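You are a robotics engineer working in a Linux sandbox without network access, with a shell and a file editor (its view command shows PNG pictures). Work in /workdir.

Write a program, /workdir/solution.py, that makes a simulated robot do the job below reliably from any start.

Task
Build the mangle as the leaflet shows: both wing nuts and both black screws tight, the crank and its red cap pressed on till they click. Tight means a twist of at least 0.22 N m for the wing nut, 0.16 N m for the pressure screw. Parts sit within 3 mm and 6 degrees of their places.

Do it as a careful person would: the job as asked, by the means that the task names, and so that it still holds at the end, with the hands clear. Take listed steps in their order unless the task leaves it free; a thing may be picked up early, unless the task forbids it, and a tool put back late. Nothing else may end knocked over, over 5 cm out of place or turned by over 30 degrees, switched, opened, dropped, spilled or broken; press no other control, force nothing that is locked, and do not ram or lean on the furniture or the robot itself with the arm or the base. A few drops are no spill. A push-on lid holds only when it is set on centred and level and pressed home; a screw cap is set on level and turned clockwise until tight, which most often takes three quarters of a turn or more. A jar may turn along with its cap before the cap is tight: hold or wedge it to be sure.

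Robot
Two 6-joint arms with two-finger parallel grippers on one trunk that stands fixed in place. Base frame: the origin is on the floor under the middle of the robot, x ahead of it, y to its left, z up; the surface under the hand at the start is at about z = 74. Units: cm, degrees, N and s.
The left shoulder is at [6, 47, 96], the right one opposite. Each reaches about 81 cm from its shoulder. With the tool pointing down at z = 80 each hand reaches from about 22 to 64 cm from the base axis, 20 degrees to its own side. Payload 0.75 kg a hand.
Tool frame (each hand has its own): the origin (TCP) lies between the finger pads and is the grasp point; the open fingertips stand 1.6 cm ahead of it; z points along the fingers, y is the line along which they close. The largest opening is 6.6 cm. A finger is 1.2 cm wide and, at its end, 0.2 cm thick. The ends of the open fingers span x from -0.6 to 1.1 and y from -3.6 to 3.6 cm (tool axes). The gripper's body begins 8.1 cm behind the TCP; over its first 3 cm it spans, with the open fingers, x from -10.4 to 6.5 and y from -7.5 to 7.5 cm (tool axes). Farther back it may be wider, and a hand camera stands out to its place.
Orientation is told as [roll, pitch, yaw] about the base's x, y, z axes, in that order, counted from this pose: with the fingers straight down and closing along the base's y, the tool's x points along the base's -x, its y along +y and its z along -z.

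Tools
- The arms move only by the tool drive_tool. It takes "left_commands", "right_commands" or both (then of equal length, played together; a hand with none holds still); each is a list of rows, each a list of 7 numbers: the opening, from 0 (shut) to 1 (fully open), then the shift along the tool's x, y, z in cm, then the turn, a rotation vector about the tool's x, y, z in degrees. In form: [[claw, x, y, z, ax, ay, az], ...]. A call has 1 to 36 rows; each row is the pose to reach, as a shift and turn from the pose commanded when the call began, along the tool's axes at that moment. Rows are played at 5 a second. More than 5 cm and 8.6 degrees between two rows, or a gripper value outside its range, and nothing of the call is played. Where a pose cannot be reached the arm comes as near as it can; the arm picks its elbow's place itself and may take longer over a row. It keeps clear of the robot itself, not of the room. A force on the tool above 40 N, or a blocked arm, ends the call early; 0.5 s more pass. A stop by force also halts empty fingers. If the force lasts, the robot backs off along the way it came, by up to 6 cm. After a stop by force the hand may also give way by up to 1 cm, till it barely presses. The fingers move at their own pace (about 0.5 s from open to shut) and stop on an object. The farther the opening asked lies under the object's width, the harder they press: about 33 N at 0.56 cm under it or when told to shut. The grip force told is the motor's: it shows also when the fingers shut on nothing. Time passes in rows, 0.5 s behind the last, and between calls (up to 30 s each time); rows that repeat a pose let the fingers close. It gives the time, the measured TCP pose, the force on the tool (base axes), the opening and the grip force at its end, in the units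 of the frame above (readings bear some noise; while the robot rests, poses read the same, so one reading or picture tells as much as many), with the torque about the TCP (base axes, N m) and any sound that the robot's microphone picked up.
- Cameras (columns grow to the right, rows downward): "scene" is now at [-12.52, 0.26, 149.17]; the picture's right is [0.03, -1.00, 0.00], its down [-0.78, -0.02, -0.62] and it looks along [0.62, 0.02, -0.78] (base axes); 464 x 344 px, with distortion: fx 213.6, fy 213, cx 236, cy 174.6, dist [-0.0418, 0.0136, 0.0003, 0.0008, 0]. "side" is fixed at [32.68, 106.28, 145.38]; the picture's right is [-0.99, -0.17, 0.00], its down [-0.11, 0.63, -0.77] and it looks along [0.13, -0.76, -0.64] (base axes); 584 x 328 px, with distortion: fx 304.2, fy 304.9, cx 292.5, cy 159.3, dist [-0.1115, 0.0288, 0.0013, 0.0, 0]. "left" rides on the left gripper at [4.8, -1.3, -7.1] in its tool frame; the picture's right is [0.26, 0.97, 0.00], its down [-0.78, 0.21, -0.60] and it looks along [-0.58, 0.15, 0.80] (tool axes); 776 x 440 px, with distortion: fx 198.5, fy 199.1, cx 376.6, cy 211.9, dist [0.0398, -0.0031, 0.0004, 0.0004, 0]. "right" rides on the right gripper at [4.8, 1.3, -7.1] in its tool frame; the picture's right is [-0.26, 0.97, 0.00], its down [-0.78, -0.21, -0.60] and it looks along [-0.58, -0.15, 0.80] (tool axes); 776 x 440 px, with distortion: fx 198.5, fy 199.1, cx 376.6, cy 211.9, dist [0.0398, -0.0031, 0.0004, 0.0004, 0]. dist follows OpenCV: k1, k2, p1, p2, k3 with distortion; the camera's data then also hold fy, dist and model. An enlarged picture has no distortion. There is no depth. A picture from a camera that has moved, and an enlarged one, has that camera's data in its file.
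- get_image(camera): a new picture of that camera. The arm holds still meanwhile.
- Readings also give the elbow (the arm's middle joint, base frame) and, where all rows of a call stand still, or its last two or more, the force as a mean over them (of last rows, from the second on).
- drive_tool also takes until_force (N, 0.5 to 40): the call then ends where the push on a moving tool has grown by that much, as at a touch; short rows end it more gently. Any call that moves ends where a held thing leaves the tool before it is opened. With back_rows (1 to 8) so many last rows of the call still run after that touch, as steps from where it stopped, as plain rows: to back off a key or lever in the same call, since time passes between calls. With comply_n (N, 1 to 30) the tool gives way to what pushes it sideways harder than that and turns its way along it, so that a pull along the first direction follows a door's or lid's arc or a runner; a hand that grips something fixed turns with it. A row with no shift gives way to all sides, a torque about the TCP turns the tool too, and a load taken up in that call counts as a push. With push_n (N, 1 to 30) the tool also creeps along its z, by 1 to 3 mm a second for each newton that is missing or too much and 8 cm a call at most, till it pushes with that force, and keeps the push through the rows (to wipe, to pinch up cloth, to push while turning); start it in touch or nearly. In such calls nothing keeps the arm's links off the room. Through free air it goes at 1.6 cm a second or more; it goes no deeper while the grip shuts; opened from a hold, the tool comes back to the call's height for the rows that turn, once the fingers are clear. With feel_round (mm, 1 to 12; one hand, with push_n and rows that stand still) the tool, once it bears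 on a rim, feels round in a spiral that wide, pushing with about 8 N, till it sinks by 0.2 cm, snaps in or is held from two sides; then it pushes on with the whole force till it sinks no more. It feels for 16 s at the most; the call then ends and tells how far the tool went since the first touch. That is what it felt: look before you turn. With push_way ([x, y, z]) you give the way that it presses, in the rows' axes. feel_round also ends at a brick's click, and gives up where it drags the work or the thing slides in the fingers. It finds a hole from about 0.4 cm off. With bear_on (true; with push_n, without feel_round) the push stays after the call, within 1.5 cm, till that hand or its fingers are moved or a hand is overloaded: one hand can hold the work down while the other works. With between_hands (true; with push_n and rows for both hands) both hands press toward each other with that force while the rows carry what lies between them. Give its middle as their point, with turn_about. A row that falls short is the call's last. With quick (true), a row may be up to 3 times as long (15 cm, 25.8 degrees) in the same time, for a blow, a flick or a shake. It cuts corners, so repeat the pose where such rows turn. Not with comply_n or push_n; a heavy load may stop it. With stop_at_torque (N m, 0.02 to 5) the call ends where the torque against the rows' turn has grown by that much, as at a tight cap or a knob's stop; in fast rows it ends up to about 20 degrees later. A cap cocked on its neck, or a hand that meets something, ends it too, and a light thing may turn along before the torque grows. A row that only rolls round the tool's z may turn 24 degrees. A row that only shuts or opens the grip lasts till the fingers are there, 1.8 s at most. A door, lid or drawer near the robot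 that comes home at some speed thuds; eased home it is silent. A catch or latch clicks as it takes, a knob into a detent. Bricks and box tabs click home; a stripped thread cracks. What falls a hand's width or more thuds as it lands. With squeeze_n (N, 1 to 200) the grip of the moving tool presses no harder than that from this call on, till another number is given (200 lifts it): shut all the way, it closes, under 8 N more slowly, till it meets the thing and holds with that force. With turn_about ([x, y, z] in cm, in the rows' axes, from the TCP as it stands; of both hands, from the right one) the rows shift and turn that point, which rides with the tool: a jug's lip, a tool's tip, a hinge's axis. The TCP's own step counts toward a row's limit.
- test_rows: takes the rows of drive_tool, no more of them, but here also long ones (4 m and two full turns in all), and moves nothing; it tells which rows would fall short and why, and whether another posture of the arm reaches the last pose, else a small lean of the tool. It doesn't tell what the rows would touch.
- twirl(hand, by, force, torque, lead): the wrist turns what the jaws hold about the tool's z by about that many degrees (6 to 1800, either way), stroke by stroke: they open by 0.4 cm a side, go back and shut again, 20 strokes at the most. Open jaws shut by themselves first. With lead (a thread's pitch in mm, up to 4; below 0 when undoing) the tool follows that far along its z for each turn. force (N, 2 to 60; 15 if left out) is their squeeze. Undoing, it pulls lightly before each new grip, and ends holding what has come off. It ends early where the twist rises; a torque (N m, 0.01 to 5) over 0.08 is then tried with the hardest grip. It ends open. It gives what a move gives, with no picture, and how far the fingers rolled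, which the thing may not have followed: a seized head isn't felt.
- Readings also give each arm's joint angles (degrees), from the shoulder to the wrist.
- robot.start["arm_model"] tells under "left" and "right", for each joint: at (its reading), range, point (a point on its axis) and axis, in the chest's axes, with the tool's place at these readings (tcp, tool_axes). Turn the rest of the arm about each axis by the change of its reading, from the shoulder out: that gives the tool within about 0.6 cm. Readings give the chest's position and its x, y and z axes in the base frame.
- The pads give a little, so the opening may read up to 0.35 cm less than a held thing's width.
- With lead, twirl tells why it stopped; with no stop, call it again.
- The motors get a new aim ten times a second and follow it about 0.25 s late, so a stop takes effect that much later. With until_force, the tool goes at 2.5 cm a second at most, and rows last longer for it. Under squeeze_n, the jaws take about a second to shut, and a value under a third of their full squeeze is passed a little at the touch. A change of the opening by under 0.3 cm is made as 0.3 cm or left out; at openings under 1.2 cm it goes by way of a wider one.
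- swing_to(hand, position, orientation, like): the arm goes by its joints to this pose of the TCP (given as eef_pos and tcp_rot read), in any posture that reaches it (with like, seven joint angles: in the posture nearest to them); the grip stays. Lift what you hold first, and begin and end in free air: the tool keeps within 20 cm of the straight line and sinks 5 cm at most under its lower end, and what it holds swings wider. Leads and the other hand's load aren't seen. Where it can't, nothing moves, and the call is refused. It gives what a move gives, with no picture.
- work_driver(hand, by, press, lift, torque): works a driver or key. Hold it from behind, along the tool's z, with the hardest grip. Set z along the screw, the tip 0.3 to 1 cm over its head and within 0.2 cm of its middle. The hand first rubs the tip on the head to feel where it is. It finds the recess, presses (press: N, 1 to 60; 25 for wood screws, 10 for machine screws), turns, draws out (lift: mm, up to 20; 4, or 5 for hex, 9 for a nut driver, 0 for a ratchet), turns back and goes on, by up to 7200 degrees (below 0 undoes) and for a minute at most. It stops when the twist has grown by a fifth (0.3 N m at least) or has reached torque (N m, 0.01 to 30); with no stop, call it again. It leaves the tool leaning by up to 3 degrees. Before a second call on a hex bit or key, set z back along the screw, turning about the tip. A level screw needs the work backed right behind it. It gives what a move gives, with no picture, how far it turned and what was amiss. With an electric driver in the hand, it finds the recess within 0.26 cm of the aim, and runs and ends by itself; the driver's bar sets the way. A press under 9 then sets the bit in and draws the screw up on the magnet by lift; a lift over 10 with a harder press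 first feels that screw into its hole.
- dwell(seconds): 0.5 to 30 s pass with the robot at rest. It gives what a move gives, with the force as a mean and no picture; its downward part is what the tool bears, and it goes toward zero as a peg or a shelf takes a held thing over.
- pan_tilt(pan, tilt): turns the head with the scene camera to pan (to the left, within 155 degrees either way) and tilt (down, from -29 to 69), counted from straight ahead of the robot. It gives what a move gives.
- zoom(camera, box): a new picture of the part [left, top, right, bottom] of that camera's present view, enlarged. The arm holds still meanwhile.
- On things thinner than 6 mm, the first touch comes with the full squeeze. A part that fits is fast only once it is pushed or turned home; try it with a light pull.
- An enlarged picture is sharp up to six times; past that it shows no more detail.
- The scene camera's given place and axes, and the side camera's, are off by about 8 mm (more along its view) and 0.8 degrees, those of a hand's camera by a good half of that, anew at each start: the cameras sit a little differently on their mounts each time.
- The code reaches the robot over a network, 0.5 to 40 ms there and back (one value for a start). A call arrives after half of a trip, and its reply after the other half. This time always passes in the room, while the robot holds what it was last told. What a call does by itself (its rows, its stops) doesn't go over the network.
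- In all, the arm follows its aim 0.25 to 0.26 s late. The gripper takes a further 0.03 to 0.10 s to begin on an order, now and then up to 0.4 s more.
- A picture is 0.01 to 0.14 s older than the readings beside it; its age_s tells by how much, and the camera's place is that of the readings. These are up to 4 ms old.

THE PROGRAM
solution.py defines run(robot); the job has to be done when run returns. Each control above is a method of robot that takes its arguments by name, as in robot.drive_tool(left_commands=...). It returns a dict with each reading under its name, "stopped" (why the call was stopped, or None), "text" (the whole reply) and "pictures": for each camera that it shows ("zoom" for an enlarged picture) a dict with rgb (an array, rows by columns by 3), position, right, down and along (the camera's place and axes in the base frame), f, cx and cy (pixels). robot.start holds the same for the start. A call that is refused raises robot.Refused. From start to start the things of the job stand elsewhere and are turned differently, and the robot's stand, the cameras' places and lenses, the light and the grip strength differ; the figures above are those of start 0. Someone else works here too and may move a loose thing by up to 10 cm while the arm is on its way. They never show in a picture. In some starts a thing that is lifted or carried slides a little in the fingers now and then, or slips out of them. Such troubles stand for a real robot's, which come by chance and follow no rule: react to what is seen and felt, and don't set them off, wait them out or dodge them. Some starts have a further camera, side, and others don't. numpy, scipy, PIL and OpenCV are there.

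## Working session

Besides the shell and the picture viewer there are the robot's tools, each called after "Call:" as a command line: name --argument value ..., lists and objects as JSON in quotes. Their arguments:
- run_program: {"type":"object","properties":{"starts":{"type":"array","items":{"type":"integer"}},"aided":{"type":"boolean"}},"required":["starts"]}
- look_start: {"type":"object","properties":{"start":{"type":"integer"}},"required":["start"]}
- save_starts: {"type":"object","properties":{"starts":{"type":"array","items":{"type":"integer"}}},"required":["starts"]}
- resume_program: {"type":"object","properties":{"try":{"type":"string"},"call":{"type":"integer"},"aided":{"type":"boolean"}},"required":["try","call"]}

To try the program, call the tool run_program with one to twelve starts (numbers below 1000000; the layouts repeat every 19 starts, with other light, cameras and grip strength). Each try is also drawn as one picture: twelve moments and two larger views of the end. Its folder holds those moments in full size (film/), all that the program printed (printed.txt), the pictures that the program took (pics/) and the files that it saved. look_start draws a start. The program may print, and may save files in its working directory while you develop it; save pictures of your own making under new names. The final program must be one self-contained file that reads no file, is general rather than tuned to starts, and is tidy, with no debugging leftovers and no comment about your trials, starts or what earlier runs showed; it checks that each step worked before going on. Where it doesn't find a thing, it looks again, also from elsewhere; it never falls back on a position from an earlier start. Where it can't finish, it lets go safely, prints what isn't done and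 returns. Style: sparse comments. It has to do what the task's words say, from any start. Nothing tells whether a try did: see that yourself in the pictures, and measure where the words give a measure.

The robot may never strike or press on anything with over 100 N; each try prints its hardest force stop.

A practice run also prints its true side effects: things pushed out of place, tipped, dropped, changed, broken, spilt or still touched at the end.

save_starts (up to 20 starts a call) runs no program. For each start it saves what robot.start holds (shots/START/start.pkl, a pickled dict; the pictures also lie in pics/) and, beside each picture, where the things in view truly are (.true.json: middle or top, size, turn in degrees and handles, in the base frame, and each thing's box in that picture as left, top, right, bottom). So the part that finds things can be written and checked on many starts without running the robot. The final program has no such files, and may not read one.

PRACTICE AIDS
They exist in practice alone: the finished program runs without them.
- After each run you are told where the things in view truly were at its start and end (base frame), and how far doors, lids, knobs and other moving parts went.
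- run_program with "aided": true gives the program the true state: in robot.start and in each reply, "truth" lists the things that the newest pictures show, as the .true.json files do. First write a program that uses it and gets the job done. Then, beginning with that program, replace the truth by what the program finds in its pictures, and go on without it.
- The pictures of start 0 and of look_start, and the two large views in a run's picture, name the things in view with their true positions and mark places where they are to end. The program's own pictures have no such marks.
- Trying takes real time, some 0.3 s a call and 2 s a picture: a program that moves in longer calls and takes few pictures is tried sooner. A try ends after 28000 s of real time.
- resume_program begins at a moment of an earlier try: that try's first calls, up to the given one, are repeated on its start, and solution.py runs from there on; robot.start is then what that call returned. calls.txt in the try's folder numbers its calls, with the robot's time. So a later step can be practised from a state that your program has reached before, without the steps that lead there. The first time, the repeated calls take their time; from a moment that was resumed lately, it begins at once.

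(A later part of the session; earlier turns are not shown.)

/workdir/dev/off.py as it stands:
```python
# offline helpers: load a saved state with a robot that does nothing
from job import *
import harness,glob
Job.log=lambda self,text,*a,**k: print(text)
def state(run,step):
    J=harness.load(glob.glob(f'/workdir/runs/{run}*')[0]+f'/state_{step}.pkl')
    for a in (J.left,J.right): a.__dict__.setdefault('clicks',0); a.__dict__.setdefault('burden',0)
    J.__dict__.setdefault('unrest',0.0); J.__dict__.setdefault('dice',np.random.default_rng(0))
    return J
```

```bash
cd /workdir/dev; cat walk.py; cat t43.py
```

```text
from hands import *

# ---------------------------------------------------------------- bringing the frame within reach

BRACKET_LOAD = 13.0
FOOT = np.array([(x, k * 7.7) for x in np.linspace(-12.2, 12.2, 15) for k in (1, -1)]
                + [(k * 12.2, y) for y in np.linspace(-6, 6, 8) for k in (1, -1)])
HORNS = np.array([(-WALL_X, -7.0), (WALL_X, -7.0)])
LEFT_WRISTS = np.array([(k * WALL_X, 0, 45.9) for k in (1, -1)] + [(k * WALL_X, k * STUD_Y, 43.6) for k in (1, -1)]
                       + [(0, 12.0, 30.4)])
RIGHT_WRISTS = np.array([(33.0, 0, 13.4), (39.0, 0, 13.4)])
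DRIVE_Z = 6.4


def state_of(T):
    return np.array([T[0, 3], T[1, 3], yaw_of(T)])


def stand(state):
    return flat(state[0], state[1], TABLE, state[2])


def placed(states, points):
    """Points of the frame in the base frame, for many states (x, y, yaw) of it."""
    a = np.radians(states[..., 2:])
    x, y = points[..., 0], points[..., 1]
    return np.stack([states[..., :1] + np.cos(a) * x - np.sin(a) * y, states[..., 1:2] + np.sin(a) * x + np.cos(a) * y], -1)


def towed(states, horns, swings, slides, steps=6):
    """The states that the frame passes while a lifted bracket is swung round the far corner and drawn away from it."""
    s = np.arange(1, steps + 1)[:, None] / steps
    pivots = placed(states, -horns[:, None])
    turned = np.concatenate([pivots + 0 * s, states[:, None, 2:] + swings[:, None, None] * s], 2)
    middles = horns[:, None] * (1 + slides[:, None, None] * s / np.linalg.norm(HORNS[0]))
    return np.concatenate([placed(turned, middles[:, :, None])[:, :, 0], turned[..., 2:]], 2)


def reserve(arm, states, wrists):
    """How much reach an arm has left at the worst of some places for its wrist."""
    across = np.linalg.norm(placed(states, wrists) - arm.chain.base[:2], axis=-1)
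    return arm.chain.upper + arm.chain.fore - np.hypot(across, TABLE + wrists[:, 2] - arm.chain.base[2]).max(-1)


def shaft_grasp(x, lean=20):
    """The tool's pose, in the frame's axes, with its pads round the drive shaft."""
    return upright(x, 0, DRIVE_Z, 180, 90 - lean) @ shift(-PAD_X, 0, -1.0)


class Walker(Hands):
    def reach_left(self, states):
        return np.minimum(reserve(self.left, states, LEFT_WRISTS), reserve(self.right, states, RIGHT_WRISTS))

    def elbow_room(self, skip=()):
        """A function that gives the frame's clearance in each of its states."""
        cloud = self.world.cloud(self.world.parts_of(self.world.frame) + list(skip))
        low, high = self.free_map(cloud[cloud[:, 2] < TABLE + 1.7]), self.free_map(cloud)
        return lambda states: np.minimum(low(placed(states, FOOT)).min(-1), high(placed(states, FOOT * (0.92, 0.83))).min(-1))

    def small_things(self):
        return [t for t in self.world.things if t.mark and t.name in HOLDS and t.kind.size < 6]

    def corridor(self, goal):
        """Points on the stretch of table that the frame sweeps on its way."""
        here = state_of(self.world.frame.T)
        inner = np.mgrid[-12.2:12.3:1.22, -7.7:7.8:1.1].reshape(2, -1).T
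        points = placed(here + np.linspace(0, 1, 8)[:, None] * (goal - here), inner).reshape(-1, 2)
        return np.c_[points, np.full(len(points), TABLE)]

    def hindrances(self, state, margin=0.0):
        """The small things to be moved before the frame goes here; None if the job could not be done here."""
        frame, F = self.world.frame, stand(state)
        qs = [self.right.solve(F @ shaft_grasp(x)) for x in (13, 19)]
        if any(q is None or abs(q[4]) < 15 for q in qs):
            return None
        kept, swept = frame.mark, cKDTree(self.corridor(state)[:, :2])
        frame.lay(shift(0, margin, 0) @ F)
        rollers = all(self.options(self.left, t, grasps(t.name), first=True)
                      for t in self.world.things if t.mark and 'roller' in t.name)
        frame.lay(F)
        near = [(swept.query(apply(t.T, t.kind.cloud)[:, :2])[0].min(), t) for t in self.small_things() if rollers]
        found = [t for d, t in near if d < 1.0 or d < 9 and not self.can_shift(t)]
        frame.mark = kept
        return found if rollers and all(self.can_shift(t) for t in found) else None

    def choose_stand(self):
        here, small = state_of(self.world.frame.T), self.small_things()
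        states = np.mgrid[28:60:1.0, here[1] - 16:here[1] + 17:1.0, -135:-64:5].reshape(3, -1).T
        states = np.vstack([here, states[self.reach_left(states) > 0.8]])
        reach, room = self.reach_left(states), self.elbow_room(small)(states)
        walls = placed(states, np.array([(WALL_X, y) for y in (-4, 0, 4)]))
        crowd = sum(np.linalg.norm(walls - t.T[:2, 3], axis=2).min(1) < 8.5 for t in small)
        effort = np.linalg.norm((states - here) * (0.6, 1, 0.2), axis=1)
        lever = np.abs(((placed(states, EY[None])[:, 0] - states[:, :2]) * (states[:, :2] - self.right.chain.base[:2])).sum(1))
        value = (1.2 * np.minimum(reach, 3) + 0.8 * np.minimum(room, 2.5) - 0.1 * effort - 0.25 * crowd - (effort > 0)
                 - 0.3 * np.maximum(lever - 32, 0))
        value[(room < 1.0) | (reach < 0.8)] = -np.inf
        for _ in range(80):
            state = states[value.argmax()]
            if np.isinf(value.max()):
                break
            found = self.hindrances(state, 0.0 if (state == here).all() else 1.0)
            if found is not None:
                return state, found
            value[np.abs((states - state) * (1, 1, 0.2)).sum(1) < 1.5] = -np.inf
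        raise Trouble('no place for the frame within reach')

    def plan_tows(self, goal):
        """First pulls of the best ways to a goal: the bracket to take and the frame's poses on the way.
        The arm is too weak across its reach to slide the frame there."""
        here, base = state_of(self.world.frame.T), self.left.chain.base[:2]
        clearance = self.elbow_room()
        need = min(clearance(here), clearance(goal), 1.3) - 0.1
        moves = np.array([(k, j * swing, slide) for k in (0, 1) for swing in (1.5, 4, 7, 10, 14, 19, 25, 32) for j in (1, -1)
                          for slide in (-3, -1.5, 0, 1.5, 3, 5, 8)])
        states, firsts, spent, ends = here[None], np.array([-1]), np.zeros(1), {}
        for depth in range(8):
            i, j = (a.ravel() for a in np.mgrid[:len(states), :len(moves)])
            horns = HORNS[moves[j, 0].astype(int)]
            paths = towed(states[i], horns, *moves[j, 1:].T)
            off = np.linalg.norm((paths[:, -1] - goal) * (1, 1, 0.25), axis=1)
            way, at = placed(paths[:, 2], horns[:, None])[:, 0] - paths[:, 2, :2], paths[:, 2, :2] - base
            lever = np.abs(way[:, 0] * at[:, 1] - way[:, 1] * at[:, 0]) / np.linalg.norm(HORNS[0])
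            cost = spent[i] + 0.7 + 0.01 * np.abs(moves[j, 1]) + np.abs(moves[j, 2]) * (0.05 + 50 * (lever > 33))
            k = np.argsort(off + cost)[:6000]
            wrists = placed(paths[k], (horns[k] - (0, 17))[:, None, None])[:, :, 0] - base
            room = clearance(paths[k]).min(1)
            keep = (room >= need) & (np.linalg.norm(wrists, axis=2).max(1) < 58.5) & (cost[k] < 50)
            k, room = k[keep], room[keep]
            if not len(k):
                break
            cost[k] += 0.5 * np.maximum(2.5 - room, 0)
            first = np.where(firsts[i] < 0, j, firsts[i])
            for n in k[:600]:
                ends[first[n]] = min(ends.get(first[n], 1e9), 2 * off[n] + cost[n])
            k = k[np.sort(np.unique(np.round(paths[k, -1] * (0.8, 0.8, 0.3)), axis=0, return_index=True)[1])][:160]
            states, firsts, spent = paths[k, -1], first[k], cost[k]
        for j in sorted(ends, key=ends.get):
            horn = HORNS[int(moves[j, 0])]
            yield horn, [stand(s) for s in towed(here[None], horn[None], *moves[j, 1:, None])[0]]

    def horn_grasp(self, horn, path):
        frame, arm = self.world.frame, self.left
        cloud = self.world.cloud(self.world.parts_of(frame))
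        own = apply(frame.T, frame.kind.cloud)
        best = (-1e9, None)
        for yaw, lean in [(90, lean) for lean in (25, 35, 45, 55, 65)] + [(-90, -lean) for lean in (35, 45, 55, 65)]:
            G = upright(*horn, 6.4, yaw, lean) @ shift(-PAD_X, 0, -0.4)
            values = [self.rate(arm, frame.T @ G, np.vstack([cloud, own]), 3.6)]
            values += [self.rate(arm, F @ G, cloud, 3.6) for F in (path[len(path) // 2], path[-1])]
            lead = pose(1.5 * unit(((path[-1] - frame.T) @ G)[:3, 3]) + EZ) @ path[-1] @ G
            values.append(None if arm.room(lead, DECK, 0)[0] < 0.5 or arm.spare(lead) < 0.5 else 99)
            if None not in values and min(values) + abs(lean) / 20 > best[0]:
                best = (min(values) + abs(lean) / 20, G)
        return best[1]

    def tow(self, G, path):
        """Draws the frame over the table by one of its brackets, taking some of its weight."""
        frame, arm = self.world.frame, self.left
        self.use(arm)
        planned = frame.T
        arm.travel(backed(frame.T @ G, 6), 3.6)
        self.locate(arm)
        if gap(planned, frame.T)[0] > 1.5:
            return
        path = [frame.T @ inv(planned) @ F for F in path]
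        arm.line(frame.T @ G)
        arm.settle(frame.T @ G, 0.15, tries=2)
        arm.grip(0, 60)
        self.log(f'tow {"LR"[int(G[0, 3] > 0)]} {angle(G[:3, 2], -EZ):.0f} to {state_of(path[-1])}')  #DBG
        path = list(takewhile(lambda F: arm.reaches(raised(F @ G, 1.2)), path))
        if 0.9 < arm.opening < 1.8 and path:
            start, end = arm.T, raised(path[-1] @ G, 0.4)
            with suppress(Bump, Barred, Lost):
                for arm.burden in (0.5 * BRACKET_LOAD, BRACKET_LOAD, 1.25 * BRACKET_LOAD):
                    arm.line(raised(start, 0.4), learn=False)
                    self.log(f'lifted {arm.burden} {(arm.T - start)[:3, 3]} {gap(arm.T, start)[1]:.1f} f {arm.force}')  #DBG
                    if (arm.T - start)[2, 3] > 0.3:
                        break
                arm.trace([raised(F @ G, 0.4) for F in path], False)
                for _ in range(3):
                    short = (end - arm.T)[:3, 3]
                    self.log(f'towed {short} f {arm.force} {arm.opening}')  #DBG
                    if np.linalg.norm(short) < 0.6 or np.linalg.norm(arm.force[:2]) > 22:
                        break
                    arm.send([pose(short * s * min(1.1, 2.0 / np.linalg.norm(short))) @ arm.command for s in (0.5, 1)])
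            arm.burden = 0.0
            arm.line(raised(arm.T, (start - arm.T)[2, 3]), 0.3, False)
            self.log(f'relaxed {(end - arm.T)[:3, 3]} f {arm.force} {arm.opening}')  #DBG
            reached = min([frame.T] + path, key=lambda F: gap(F @ G, arm.T)[0])
            frame.lay(pose((arm.T - reached @ G)[:3, 3] * (1, 1, 0)) @ reached)
        arm.grip(3.6)
        arm.line(backed(arm.T, 6))
        guess = frame.T  #DBG
        horn = shift(*G[:3, 3])
        self.locate(arm, [frame.T @ horn @ turn(0, 0, a) @ inv(horn) for a in (-12, -8, -4, 4, 8, 12)])
        self.log(f'frame {state_of(frame.T)} off the guess {untwist(inv(guess) @ frame.T)[[0, 1, 5]]}')  #DBG

    def park(self, thing, goal):
        """Moves a thing to the left, out of the way of the frame and of the hands that will work on it."""
        around = apply(stand(goal), np.mgrid[-19:26:1.0, -17:14:1.0, :1].reshape(3, -1).T)
        avoid = np.vstack([self.corridor(goal), around])
        self.shift_thing(thing, lambda: self.free_places(thing, avoid, 0.06),
                         lambda place: self.options(self.left, thing, grasps(thing.name), place, True))

    def walk_frame(self):
        """Walks the frame, bracket by bracket, to where the hands can work on all of it."""
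        frame, goal = self.world.frame, None
        for count in range(16):
            here = state_of(frame.T)
            if count % 4 == 0:
                goal, hindrances = self.choose_stand()
                for thing in hindrances:
                    self.park(thing, goal)
            enough = min(2.0, self.reach_left(goal) - 0.6) if count < 8 else 0.6
            self.log(f'walk {here} reach {self.reach_left(here):.1f} goal {goal} {self.reach_left(goal):.1f}')  #DBG
            if self.reach_left(here) > max(enough, 0.6) and self.hindrances(here) == []:
                return
            tows = ((self.horn_grasp(horn, path), path) for horn, path in self.plan_tows(goal))
            G, path = next((tow for tow in tows if tow[0] is not None), (None, None))
            if G is None:
                break
            try:
                self.tow(G, path)
            except (Bump, Barred):
                self.back_off()
            except Lost:
                self.regain(frame)
        raise Trouble('the frame could not be brought within reach')
from off import *
import sys,time
for run in sys.argv[1:]:
    J=state(run,'put_pan'); w=J.world; f=w.frame
    t=time.time(); goal,h=J.choose_stand(); print(run,state_of(f.T),'goal',goal,J.reach_left(goal),[x.name for x in h],time.time()-t)
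    for x in h: x.lay(flat(30,70,74,0))
    for n in range(12):
        here=state_of(f.T)
        if J.reach_left(here)>min(2,J.reach_left(goal)-0.6) and J.hindrances(here)==[]: break
        t=time.time()
        for m,(horn,path) in enumerate(J.plan_tows(goal)):
            G=J.horn_grasp(horn,path)
            if G is not None: break
        slide=np.linalg.norm(apply(path[-1],(*-horn,0))-apply(f.T,(*-horn,0)))
        f.lay(path[-1]); print('  ',m,'LR'[int(horn[0]>0)],round(angle(G[:3,2],-EZ)),f'slide {slide:.1f}',state_of(f.T),round(J.reach_left(state_of(f.T)),1),round(J.elbow_room()(state_of(f.T)),1),f'{time.time()-t:.1f}s')
```

```bash
cd /workdir/dev; cat hands.py
```

```text
from arm import *

# ---------------------------------------------------------------- finding, taking and setting down

ROUND = [(0, 0, yaw) for yaw in range(0, 360, 20)]
ACROSS_X, ACROSS_Y = [(0, 0, 90), (0, 0, -90)], [(0, 0, 0), (0, 0, 180)]

# squeeze, height of the fingertips, and the places and bearings of the grasps
HOLDS = {
    'pan': (40, 0.6, [(0, y, yaw) for yaw in (0, 180) for y in (-4.85, 4.85)]),
    'brass bearing': (20, 0.9, ACROSS_X),
    'red bearing': (20, 1.1, ACROSS_X),
    'drive roller': (40, -1.0, ACROSS_Y),
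    'blue roller': (40, -1.0, ACROSS_Y),
    'spring': (15, 1.3, ROUND),
    'button': (20, 0.55, ROUND),
    'top bar': (40, 0.3, ACROSS_Y),
    'wing nut': (25, 0.3, ACROSS_Y),
    'screw': (25, KNOB_Z + 0.05, [(0, 0, yaw) for yaw in range(0, 360, 60)]),
    'block': (40, 1.4, ACROSS_Y),
    'board': (40, 0.15, [(0, 1.1, 0), (0, 1.1, 180)]),
    'crank': (40, 0.35, [(0, 0, 180)]),
    'cap': (40, 0.25, ROUND),
}
FLANGES = [(k * 0.985, 0, yaw) for k in (1, -1) for yaw in (0, 180)]
MORE_HOLDS = {
    'pan': [(x, k * 4.85, yaw) for x in (-4, 4) for k in (1, -1) for yaw in (0, 180)]
    + [(k * 8.35, 0, yaw) for k in (1, -1) for yaw in (90, -90)],
    'brass bearing': FLANGES, 'red bearing': FLANGES, 'wing nut': [(0, 0, yaw) for yaw in (25, -25, 155, -155, 90, -90)],
    'crank': [(0, 0, 0)], 'board': [(x, 1.1, yaw) for x in (-2.5, 2.5) for yaw in (0, 180)],
}
LEANS = (0, 12, 24, 35, 45, -12, -24, -35, -45)
FITTING_LEANS = {'pan': (15,), 'drive roller': (15,), 'blue roller': (15,), 'crank': (-20, -30), 'cap': (-20, -30)}
PADS = shift(PAD_X, 0, TIP - 0.6)
IN_SLOTS = ('brass bearing', 'red bearing', 'spring', 'button')


def span(name, G):
    """How wide a thing is between the pads."""
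    return {'pan': 0.3, 'top bar': 2.6, 'screw': 3.15}.get(name) or np.ptp(KINDS[name].shape.vertices @ G[:3, 1])


def grasp(x, y, tip, yaw, lean=0.0, pad=PAD_X):
    """The tool's pose, in a thing's frame, with the fingertips at a height."""
    return upright(x, y, tip + 0.6, yaw, lean) @ shift(-pad, 0, 0.6 - TIP)


def grasps(name):
    """The grasps for fitting a thing."""
    _, tip, places = HOLDS[name]
    leans = (0, 12, 24) if name in IN_SLOTS else FITTING_LEANS.get(name, (0,))
    found = [grasp(x, y, tip + 0.004 * abs(lean) * (tip < 1.5 and KINDS[name].size < 6), yaw, lean,
                   0.0 if name in ('wing nut', 'screw') else PAD_X) for lean in leans for x, y, yaw in places]
    return [turn(roll, 0, 0) @ G for roll in (0, 12, -12, 24, -24, 34, -34) for G in found] if 'roller' in name else found


def shifting_grasps(name, T, lean):
    """The grasps on a thing, however it lies, that lean so far from the vertical."""
    _, tip, places = HOLDS[name]
    found = []
    for x, y, yaw in places + MORE_HOLDS.get(name, []):
        P = upright(x, y, tip + 0.6, yaw)
        up = (T @ P)[2]
        if abs(up[1]) < 0.45:
            P = P @ turn(0, math.degrees(math.atan2(-up[0], -up[2])) - lean, 0)
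            found.append(pose(T[2, :3] * (0.004 * abs(lean) + max(TABLE + 0.85 - up[3], 0))) @ P @ shift(-PAD_X, 0, 0.6 - TIP))
    return found


def backed(T, distance):
    return T @ shift(0, 0, -distance)


class Hands:
    def __init__(self, robot):
        self.robot, self.world = robot, World()
        self.left, self.right = (Arm(robot, side, self.world) for side in ('left', 'right'))
        self.busy, self.scene_tint = None, None
        self.unrest, self.dice = 0.0, np.random.default_rng(0)

    def use(self, arm):
        """Gives one arm the room above the table."""
        if self.busy not in (None, arm):
            self.stand_aside(self.busy)
        self.busy = arm

    def stand_aside(self, arm, far=False):
        k = 1 if arm is self.left else -1
        arm.travel(upright(15, k * 78, 108, k * 70) if far else upright(35, k * 43, 104))
        self.busy = None

    def overview(self):
        """The whole table as the scene camera sees it, with both arms out of its way."""
        for arm in sorted((self.left, self.right), key=lambda a: a is not self.busy):
            self.stand_aside(arm, far=True)
        self.robot.pan_tilt(pan=14, tilt=52)
        whole = View(self.robot.get_image(camera='scene')['pictures']['scene'])
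        tiles = []
        for near, far in ((21, 50), (45, 78)):
            for y in range(-38, 90, 30):
                uv = whole.project(apply(inv(whole.told), box(near, far, y - 18, y + 18, TABLE, TABLE + 2)))
                window = np.r_[np.maximum(uv.min(0), 0), np.minimum(uv.max(0), (whole.w, whole.h))]
                if (window[2:] - window[:2]).min() > 25:
                    tiles.append(View(self.robot.zoom(camera='scene', box=[int(v) for v in window])['pictures']['zoom']))
        if self.scene_tint is None:
            self.scene_tint = table_tint(whole, whole.told)
        view = View(stitch(whole, tiles), self.scene_tint)
        return Sight(view, self.world.head, whole.told, inv(whole.told) @ view.told)

    def survey(self):
        world, whole = self.world, self.overview()
        world.outline_table(whole)
        world.take_stock(whole, LARGE)
        if not world.all('frame'):
            raise Trouble('the frame is not to be seen')
        world.calibrate()
        world.outline_leaflet(whole)
        world.take_stock(whole, SMALL)
        world.calibrate()
        self.log('survey', whole, world.things)  #DBG
        middle = apply(world.frame.T, (0, 0, 6))
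        small = np.mean([t.T[:3, 3] for t in world.things if t.kind.size < 6] or [middle], axis=0)
        for arm, aims in ((self.right, (0.6 * middle + 0.4 * small, small, 0.3 * middle + 0.7 * small)),
                          (self.left, (middle + (0, 12, 0), middle, middle))):
            best = 0.0
            for aim, roll, lean in zip(aims, (0, 70, -70), (35, 15, 45)):
                self.face(arm, aim, 30, lean, roll)
                sight = arm.look()
                fit = find_mount(sight.view, inv(arm.told_mount), arm.opening)
                if fit.score > best:
                    best, arm.mount = fit.score, inv(fit.T)
                if arm.tint is None:
                    arm.tint = table_tint(sight.view, sight.camera)
                sight.view.balance(arm.tint)
                sight.lens, sight.screens = arm.mount, fingers(inv(arm.mount), arm.opening)
                self.register(sight, world.things)
                world.take_stock(sight, middle=aim, half=22)
                self.log(f'calibrate {arm.side} mount {fit.score:.2f} {np.round(arm.errors, 1)}', sight, world.things)  #DBG
        world.outline_table(whole)
        world.outline_leaflet(whole)

    def face(self, arm, point, distance, lean=30, roll=0, swing=0, opening=OPEN):
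        """Points the hand's camera at a place, from as near to the asked side as the arm can."""
        self.use(arm)
        bearing = math.degrees(math.atan2(*(point - arm.chain.base)[1::-1])) + swing
        cloud = self.world.cloud(arm=arm)
        for more, farther in ((m, f) for f in (0, 6, 12, 20) for m in (0, 10, 20, 30)):
            T = upright(*point, bearing, min(lean + more, 60)) @ turn(0, 0, roll) @ shift(-2.5, 0, 7 - distance - farther)
            if arm.solve(T, slack=2) is not None and arm.room(T, cloud, opening, arm.load()).min() > 3:
                return arm.travel(T, opening)
        raise Trouble('no place to look from')

    def register(self, sight, things):
        """Fits the things on the table that are well in view, the largest first, and learns from them."""
        for thing in sorted((t for t in things if t.mark and t.name != 'rack'), key=lambda t: -len(t.kind.cloud)):
            X = inv(sight.camera) @ thing.T
            if X[2, 3] < 3 or sight.view.f[0] * thing.kind.size / np.linalg.norm(X[:3, 3]) < 11:
                continue
            prior = self.world.leeway(sight, X, 0.25, 1.5)
            radius = 3 * math.sqrt(np.linalg.inv(prior).diagonal()[:3].max())
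            if radius > 0.5 * thing.kind.size + 0.6:
                continue
            fit = self.world.track(sight, thing, prior, radius)
            if fit.score > 0.33 and fit.count > 60:
                self.world.note(sight, thing, fit)
                if radius > 1.5:
                    self.world.calibrate()
        self.world.calibrate()

    def sight_of(self, arm, thing, margin):
        return arm.look(apply(thing.T, thing.shape.middle), 0.5 * np.linalg.norm(thing.kind.high - thing.kind.low) + margin)

    def spot(self, arm, thing, reach=1.6, turned=None):
        """Finds a thing on the table exactly, from where the hand is. False if it is not near its place."""
        kind = thing.kind
        sight = self.sight_of(arm, thing, reach + 1)
        step = 12 if kind.size < 6 else 4
        count = round((turned or step) / step)
        yaws, rest = step * np.arange(-count, count + 1), pose(thing.T[2, 3] * EZ, thing.T[:3, :3])
        own = [t for t in self.world.things if t is thing or t.within(thing) and thing.name != 'frame']
        score, fit = self.world.find(sight, kind, apply(thing.T, thing.shape.middle), reach, own, yaws, rest)
        if score < 0.3:
            self.log(f'spot weak {score:.2f}')  #DBG
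            fit = self.world.polish(sight, kind, thing.T, self.world.screens(sight, own))
        self.log(f'spot {thing.name} {score:.2f} edges {fit.score:.2f}', sight, [thing], fit)  #DBG
        expected = gap(sight.camera @ fit.T, thing.T)[0] < 0.6
        if score < 0.45 and (fit.score < (0.27 if expected else 0.4) or fit.count < 60):
            return False
        self.adopt(sight, thing, fit)
        return True

    def locate(self, arm, guesses=()):
        """Finds the frame exactly from where the hand is, at its known place or near one of some guesses."""
        world, frame, sight = self.world, self.world.frame, arm.look()
        tries = []
        for mark in [frame.mark] + [Mark(F) for F in guesses]:
            frame.mark = mark
            X = inv(sight.camera) @ frame.T
            prior = world.leeway(sight, X, 0.5, 2.0) if guesses else 2 * world.leeway(sight, X, 0.12, 0.4)
            tries.append((world.track(sight, frame, prior, 0.8 if guesses else 0.4), mark))
        fit, frame.mark = max(tries, key=lambda t: t[0].score)
        before = arm.T  #DBG
        if fit.score > 0.37 and fit.count > 300 or fit.score > 0.52 and fit.count > 200:
            self.adopt(sight, frame, fit)
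        elif guesses or fit.score < 0.22 and fit.count > 150:
            self.log(f'locate failed {fit.score:.2f} n {fit.count}', sight, [frame], fit)  #DBG
            raise Lost(frame)
        else:
            self.recall(arm)
        self.log(f'locate {fit.score:.2f} n {fit.count} fix {untwist(inv(before) @ arm.T)}', sight, [frame], fit)  #DBG
        return sight

    def recall(self, arm):
        """Takes the arm's true pose from its sighting of the frame in the most similar posture."""
        frame = self.world.frame
        known = [(q, X) for rig, q, X, _, _, mark in self.world.sightings if rig is arm and mark is frame.mark]
        q, X = min(known, key=lambda k: np.abs(k[0] - arm.q).max(), default=(arm.q + 99, None))
        if np.abs(q - arm.q).max() < 25:
            arm.fix = frame.T @ inv(arm.forward(q) @ X)

    def inspect(self, arm, thing, guesses=()):
        """Finds how a thing sits in the frame: near its known place, or near one of some guesses. Gives the score."""
        self.locate(arm)
        known = thing.seat
        sight = self.sight_of(arm, thing, 1.0 + max([gap(known, T)[0] + 1 for T in guesses], default=0))
        tries = []
        for thing.seat in [known, *guesses]:
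            A = carry(pose(R=(inv(thing.T) @ self.world.frame.T)[:3, :3]))
            play = np.array([0.15, 0.15, 0.3, 2.0, 2.0, 1.5]) * (1 if thing.seat is known else 3)
            tries.append(self.world.track(sight, thing, np.linalg.inv(A @ np.diag(play) ** 2 @ A.T), 3 * play[0]))
        fit = max(tries, key=lambda f: f.score * min(f.count / 60, 1) + 0.08 * (f is tries[0]))
        seat, thing.seat = inv(thing.host.T) @ sight.camera @ fit.T, known
        self.log(f'inspect {thing.name} {fit.score:.2f} n {fit.count} off {(seat - thing.seat)[:3, 3]} {rotvec(seat @ inv(thing.seat))} of {np.array([f.score for f in tries])}', sight, [thing], fit)  #DBG
        if fit.score > 0.3:
            thing.seat = seat
        return fit.score

    def adopt(self, sight, thing, fit):
        """Takes a fit as a thing's place on the table, and as the arm's true pose hereabouts."""
        seen = sight.camera @ fit.T
        if not thing.kind.period:
            spin = turn(0, 0, yaw_of(inv(seen) @ thing.T))
            fit.T, seen = fit.T @ spin, seen @ spin
        d, w = gap(thing.T, levelled(seen, thing.T))
        if thing.mark is None or d > 0.35 or w * thing.kind.size > 15 or not self.world.sighted(thing.mark):
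            thing.lay(levelled(seen, thing.T))
        self.world.note(sight, thing, fit)
        self.world.calibrate(1)
        sight.rig.fix = thing.T @ inv(sight.camera @ fit.T) @ sight.rig.fix

    def rate(self, arm, T, cloud, opening, load=(), hover=6.0, slack=1.0):
        """How good a pose is to go down to: None if it is out of reach or too close to other things."""
        if arm.spare(T) < slack:
            return None
        qs = [arm.solve(P, slack=slack) for P in (T, backed(T, hover))]
        if any(q is None or abs(q[4]) < 12 for q in qs):
            return None
        room = np.min([arm.room(backed(T, d), cloud, opening, load) for d in (0, hover / 2, hover)], axis=0)
        if room[0] < 0.5 or room[1] < 0.2:
            return None
        return (min(room[0], 2.5) + 2 * min(room[1], 1.0) + 0.5 * min(arm.spare(T), 4) - angle(T[:3, 2], -EZ) / 15
                - (abs(qs[0][5]) / 110) ** 2 + self.unrest * self.dice.normal())

    def options(self, arm, thing, candidates, place=None, first=False):
        """The grasps that can be made on a thing, the best first, each with the opening to come with."""
        cloud = self.world.cloud(self.world.parts_of(thing) if thing.name != 'block' else [thing])
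        found = []
        for G in candidates:
            for extra in (1.8, 0.9):
                opening = min(span(thing.name, G) + extra, OPEN)
                value = self.rate(arm, (thing.T if place is None else place) @ G, cloud, opening)
                if value is not None:
                    found.append((value + extra, G, opening))
            if found and first:
                break
        return sorted(found, key=lambda f: -f[0])

    def take(self, arm, thing, G, opening):
        """Grips a thing and lifts it a little. False if it has to be planned anew."""
        self.use(arm)
        width, squeeze = span(thing.name, G), HOLDS[thing.name][0]
        planned = thing.T @ G
        views = [backed(planned, h) @ shift(x, 0, 0) for h, x in ((11, 6), (8, 7), (10, 0), (8, 0)) if thing.kind.size > 5]
        cloud, wide = self.world.cloud(), max(opening, 4.6)
        arm.travel(next((P for P in views if arm.solve(P) is not None and arm.room(P, cloud, wide).min() > 1.5),
                        backed(planned, 6)), wide)
        if not (self.inspect(arm, thing) > 0.3 if thing.within(self.world.frame) else self.spot(arm, thing)):
            raise Lost
        T = thing.T @ G
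        if gap(T, planned)[0] > 1.5 or self.rate(arm, T, self.world.cloud([thing]), opening, slack=0.4) is None:
            return False
        arm.claw = opening / OPEN
        clear = min(TIP - apply(inv(G), thing.shape.vertices)[:, 2].min(), 2.0) + 0.5
        if views:
            arm.line(backed(T, 6))
        arm.line(backed(T, clear))
        arm.settle(backed(T, clear), 0.15, tries=2)
        arm.line(backed(T, 0.3), 0.6)
        arm.settle(T, 0.08, tries=3)
        arm.claw = 0.0
        arm.relax(0.6, squeeze_n=squeeze)
        self.log(f'take {thing.name} {arm.side} miss {np.round(untwist(inv(T) @ arm.T), 2)} opening {arm.opening} settle {arm.misses}')  #DBG
        if not width - 0.45 < arm.opening < width + 0.45 or arm.opening < 0.08:
            arm.grip(opening)
            arm.line(backed(T, 6))
            return False
        seat = inv(G)
        seat[[0, 2], 3] += (inv(arm.T) @ T)[[0, 2], 3]
        thing.source, thing.grasp = thing.T, G
        thing.attach(arm, seat)
        arm.line(self.above(arm, arm.T, 4.0))
        return True

    def above(self, arm, T, height):
        """A pose straight above another, or drawn in toward the shoulder where the reach ends."""
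        inward = unit((arm.chain.base - T[:3, 3]) * (1, 1, 0))
        poses = (pose(inward * d + height * EZ) @ T for d in np.arange(0, 6, 0.5))
        return next((P for P in poses if arm.solve(P, slack=0.4, fixed=True) is not None), T)

    def free_map(self, points):
        """A function that gives the distance of places on the table from some points and from the edge."""
        low, size = np.array([10, -70]), np.array([320, 720])
        taken = np.ones(size, bool)
        cells = np.round((points[:, :2] - low) * 4).astype(int)
        taken[tuple(cells[((cells >= 0) & (cells < size)).all(1)].T)] = False
        grid = np.moveaxis(np.mgrid[:size[0], :size[1]], 0, 2).reshape(-1, 2) / 4 + low
        free = np.minimum(ndimage.distance_transform_edt(taken) / 4, self.world.inland(grid).reshape(size) + 0.7)
        return lambda p: free[tuple(np.moveaxis(np.clip(np.round((p[..., :2] - low) * 4).astype(int), 0, size - 1), -1, 0))]

    def fitter(self, thing):
        """The arm that puts a thing in."""
        return self.right if thing.name in ('crank', 'cap') else self.left

    def free_places(self, thing, avoid=None, leftward=0.0, rest=0):
        """Poses on the table where a thing would lie clear of all others, and how handy they are for its fitter."""
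        kind, cloud = thing.kind, self.world.cloud(self.world.parts_of(thing))
        free = self.free_map(cloud if avoid is None else np.vstack([cloud, avoid]))
        tall = cloud[cloud[:, 2] > TABLE + 8]
        grid = np.mgrid[22:64:1.5, -36:96:1.5].reshape(2, -1).T
        spare = 60.0 - np.linalg.norm(grid - self.fitter(thing).chain.base[:2], axis=1)
        apart = cKDTree(tall[:, :2]).query(grid)[0]
        merit = (0.6 * np.minimum(spare - 0.3 * kind.size, 3.5) + 0.4 * np.minimum(apart, 11) + leftward * np.minimum(grid[:, 1], 70)
                 - 0.02 * np.linalg.norm(grid - thing.T[:2, 3], axis=1) - 0.2 * np.maximum(spare - 32, 0))
        poses, merits = [], []
        for yaw in range(0, 360, 30 if kind.size < 6 else 15):
            lying = turn(0, 0, yaw) @ kind.rests[rest]
            outline = apply(lying, kind.cloud)[:, :2]
            outline = outline[np.unique(np.round(outline / 0.8), axis=0, return_index=True)[1]]
            room = free(grid[:, None] + outline).min(1)
            poses.append(np.tile(lying, ((room > 1.8).sum(), 1, 1)))
            poses[-1][:, :2, 3] = grid[room > 1.8]
            merits.append((merit + 0.7 * np.minimum(room, 4))[room > 1.8])
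        return np.vstack(poses), np.concatenate(merits)

    def places_to_right(self, thing):
        """Free places for a thing in every pose of rest that is no less upright than it lies; the more so, the better."""
        rests = [n for n in thing.kind.on_table if thing.kind.rests[n][2, 2] > thing.T[2, 2] - 0.1]
        places, merits = (np.concatenate(a) for a in zip(*(self.free_places(thing, rest=n) for n in rests)))
        return places, merits + 8 * places[:, 2, 2]

    def plan_shift(self, thing, places, merits, usable=None):
        """Chooses an arm, a grasp and a place for a thing: a usable one, or else one from which its fitter can go on."""
        cloud = self.world.cloud(self.world.parts_of(thing))
        every = [(value, arm, G, opening) for arm in (self.left, self.right) for lean in LEANS
                 for value, G, opening in self.options(arm, thing, shifting_grasps(thing.name, thing.T, lean))[:5]]
        values = np.full((len(every) + 1, len(places)), -np.inf)
        for row, (value, arm, G, _) in zip(values, every):
            wrists = (places @ G @ (0, 0, -arm.chain.hand, 1))[:, :3]
            spare = arm.chain.upper + arm.chain.fore - np.linalg.norm(wrists - arm.chain.base, axis=1)
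            aim = np.einsum('ij,ij->i', (places @ G)[:, :2, 0], places[:, :2, 3] - arm.chain.base[:2]) / (81 - spare)
            up = places[:, 2] @ G
            fair = (spare > 1.3) & (np.abs(up[:, 1]) < 0.15) & (up[:, 2] < -0.6)
            row[fair] = (0.6 * value + merits + 0.4 * np.minimum(spare, 4) - 0.5 * aim)[fair]
        tests = [lambda place: True] if usable is None else [usable, lambda place: self.can_shift(thing, [self.fitter(thing)], place)]
        for test in tests:
            left = values.copy()
            for _ in range(200):
                i, j = np.unravel_index(left.argmax(), left.shape)
                if np.isinf(left[i, j]):
                    break
                _, arm, G, opening = every[i]
                alike = np.abs(places[:, :2, 3] - places[j, :2, 3]).max(1) < 2
                if thing.kind.period:
                    alike &= np.abs(places[:, :2, 0] @ places[j, :2, 0]) > 0.99
                if not test(places[j]):
                    left[:, alike] = -np.inf
                elif self.rate(arm, places[j] @ G, cloud, opening, hover=4.0) is not None:
                    return arm, G, opening, places[j]
                left[i, alike & (places[:, :2, 0] @ places[j, :2, 0] > 0.99)] = -np.inf
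        raise Trouble(f'no way to move the {thing.name}')

    def can_shift(self, thing, arms=None, place=None):
        T = thing.T if place is None else place
        return any(self.options(arm, thing, shifting_grasps(thing.name, T, lean), T, True)
                   for lean in LEANS for arm in arms or (self.left, self.right))

    def landing(self, arm, thing, place, cloud, opening):
        """The tool's pose for setting a thing down; one that has turned far in the pads rights itself on the table."""
        poses = (place @ blend(inv(thing.seat), thing.grasp, share) for share in (0, 0.5, 1))
        return next((T for T in poses if self.rate(arm, T, cloud, opening, hover=4.0, slack=0.5) is not None), None)

    def set_down(self, arm, thing, place, opening):
        """Sets a held thing on the table."""
        cloud = self.world.cloud(self.world.parts_of(thing))
        for look in (True, False):
            T = self.landing(arm, thing, place, cloud, opening)
            if T is None:
                return False
            droop = max(np.min(apply(place, thing.shape.vertices)[:, 2]) - np.min(apply(T @ thing.seat, thing.shape.vertices)[:, 2]), 0)
            if look:
                arm.travel(self.above(arm, T, 3.5 + droop))
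                self.holds(arm, thing)
        arm.line(raised(T, 0.7 + droop))
        arm.line(raised(T, -0.1), 0.3)
        arm.settle(raised(T, -0.1), 0.2, tries=1)
        seen = arm.T @ inv(T) @ place
        arm.grip(opening)
        thing.lay(levelled(seen, place))
        arm.line(backed(arm.T, 4.0))
        return True

    def put_back(self, arm, thing):
        """Sets a held thing down to take it anew: a roller where it lay, a screw on its side, others at a free place."""
        cloud = self.world.cloud(self.world.parts_of(thing))
        opening = min(span(thing.name, thing.grasp) + 0.9, OPEN)
        places = [thing.source] if 'roller' in thing.name and thing.source[2, 3] < TABLE + 3 else []
        for rest in thing.kind.on_table:
            found, merits = self.free_places(thing, rest=rest)
            places += list(found[np.argsort(-merits)[:600]])
        tries = (place for place in places if self.landing(arm, thing, place, cloud, opening) is not None)
        if not any(self.set_down(arm, thing, place, opening) for place in islice(tries, 3)):
            raise Trouble(f'no place to set down the {thing.name}')

    def holds(self, arm, thing, sight=None):
        """Checks that a thing is still in the hand, and finds how it sits there."""
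        if arm.opening < max(span(thing.name, inv(thing.seat)) - 0.6, 0.08):
            raise Lost
        sight, seat = sight or self.sight_of(arm, thing, 1.0), thing.seat
        A, along = carry(inv(seat)), 0.005 if thing.kind.size > 5 else 0.04
        loose, tight = (np.linalg.inv(A @ np.diag(s) ** 2 @ A.T) for s in ([0.25, 0.04, 0.2, 1.0, 4.0, 1.0],
                                                                         [along, 0.03, 0.04, 0.4, 0.6, 0.4]))
        fit, slid = self.world.track(sight, thing, tight, 0.1), [self.world.track(sight, thing, loose, 0.35)]
        for tilt in (-45, -30, -15, 15, 30, 45) if max(fit.score, slid[0].score) < 0.33 else ():
            thing.seat = PADS @ turn(0, tilt, 0) @ inv(PADS) @ seat
            slid.append(self.world.track(sight, thing, loose, 0.5))
        slid, thing.seat = max(slid, key=lambda f: f.score * (f.count > 0.5 * fit.count)), seat
        self.log(f'holds {thing.name} {fit.score:.2f} {untwist(sight.lens @ fit.T @ inv(thing.seat))} {slid.score:.2f} {untwist(sight.lens @ slid.T @ inv(thing.seat))}', sight, [thing], slid if slid.score > fit.score + 0.06 else fit)  #DBG
        if slid.score > fit.score + (0.06 if thing.kind.size > 5 else 0.025):
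            fit = slid
        if fit.score > 0.25:
            thing.seat = sight.lens @ fit.T

    def back_off(self):
        """Draws the working hand back after a stop."""
        arm = self.busy or self.left
        self.log('back off')  #DBG
        with suppress(Bump, Lost, Trouble):
            if not arm.load() and arm.opening < 4:
                arm.grip(arm.opening + 1.0)
            straight = not arm.load() and arm.solve(backed(arm.T, 3), slack=0.4) is not None
            arm.line(backed(arm.T, 3) if straight else self.above(arm, arm.T, 3))

    def persist(self, thing, action, what):
        """Repeats an action till it works, with ever more varied plans, and looks for the thing whenever it is lost."""
        for attempt in range(8):
            self.unrest = 0.4 * max(attempt - 1, 0)
            try:
                if action():
                    self.unrest = 0.0
                    return
            except (Bump, Barred) as error:
                self.log(f'note {error!r}')  #DBG
                self.back_off()
            except Lost as lost:
                self.regain(lost.args[0] if lost.args else thing)
        raise Trouble(f'could not {what} the {thing.name}')

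    def shift_thing(self, thing, places, usable=None):
        """Moves a thing to another place on the table."""
        def action():
            if isinstance(thing.host, Arm):
                self.put_back(thing.host, thing)
            arm, G, opening, place = self.plan_shift(thing, *places(), usable)
            self.log(f'shift {thing.name} by {arm.side} to {np.round(place[:2, 3])} {yaw_of(place):.0f} lean {angle(G[:3, 2], -EZ):.0f}')  #DBG
            return self.take(arm, thing, G, opening) and self.set_down(arm, thing, place, opening)
        self.persist(thing, action, 'move')

    def bring(self, thing, wanted):
        """Shifts a thing till its fitter can take it with one of the wanted grasps; gives those it can."""
        for _ in range(6):
            found = self.options(self.fitter(thing), thing, wanted)
            if found:
                return found
            self.shift_thing(thing, lambda: self.places_to_right(thing),
                             lambda place: self.options(self.fitter(thing), thing, wanted, place, True))
        raise Trouble(f'the {thing.name} could not be brought within reach')

    def recover(self, thing):
        """Looks for a thing that has left the hand or its place: nearby, then all over the table."""
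        world, arm = self.world, self.busy or self.left
        where = arm.trail if thing.carried_by(arm) else thing.T
        thing.lay(flat(*where[:2, 3], thing.kind.rests[0][2, 3], yaw_of(thing.T)))
        last = thing.T[:3, 3]
        self.log(f'recover {thing.name} near {last}')  #DBG
        if arm.opening < OPEN - 0.5:
            arm.grip(min(arm.opening + 1.0, OPEN))
        for look, roll in enumerate((0, 90, 0, -90, 45)):
            if look == 2 and world.search(self.overview(), thing, np.array([48.0, 22.0]), (26, 72)) < 0.3:
                continue
            place = thing.T[:3, 3] if look == 2 else last
            arm = min((self.left, self.right), key=lambda a: np.linalg.norm(place - a.chain.base) - 15 * (a is arm))
            self.face(arm, place, 16 + thing.kind.size + 2 * look, 15, roll)
            score = world.search(arm.look(place, 12 + thing.kind.size), thing, place, 14)
            self.log(f'search {thing.name} {score:.2f} {thing.T[:3, 3]} {thing.T[2, :3]}')  #DBG
            if score > 0.3:
                sight = self.sight_of(arm, thing, 2.5)
                score = world.search(sight, thing, apply(thing.T, thing.shape.middle), 1.5)
                self.log(f'search {thing.name} {score:.2f} {thing.T[:3, 3]} {thing.T[2, :3]}', sight, [thing])  #DBG
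                if score > 0.37:
                    if thing.name != 'frame' and world.touches(thing, thing.T):
                        world.find_perch(sight, thing)
                        self.log(f'search perch {thing.T[:3, 3]} {thing.T[2, :3]}', sight, [thing])  #DBG
                    return True
        return False

    def regain(self, thing):
        if isinstance(thing.host, Thing) and thing.within(self.world.frame):
            self.back_off()
            if self.inspect(self.busy or self.left, thing) > 0.3:
                return
        if not self.recover(thing):
            raise Trouble(f'lost the {thing.name}')
```

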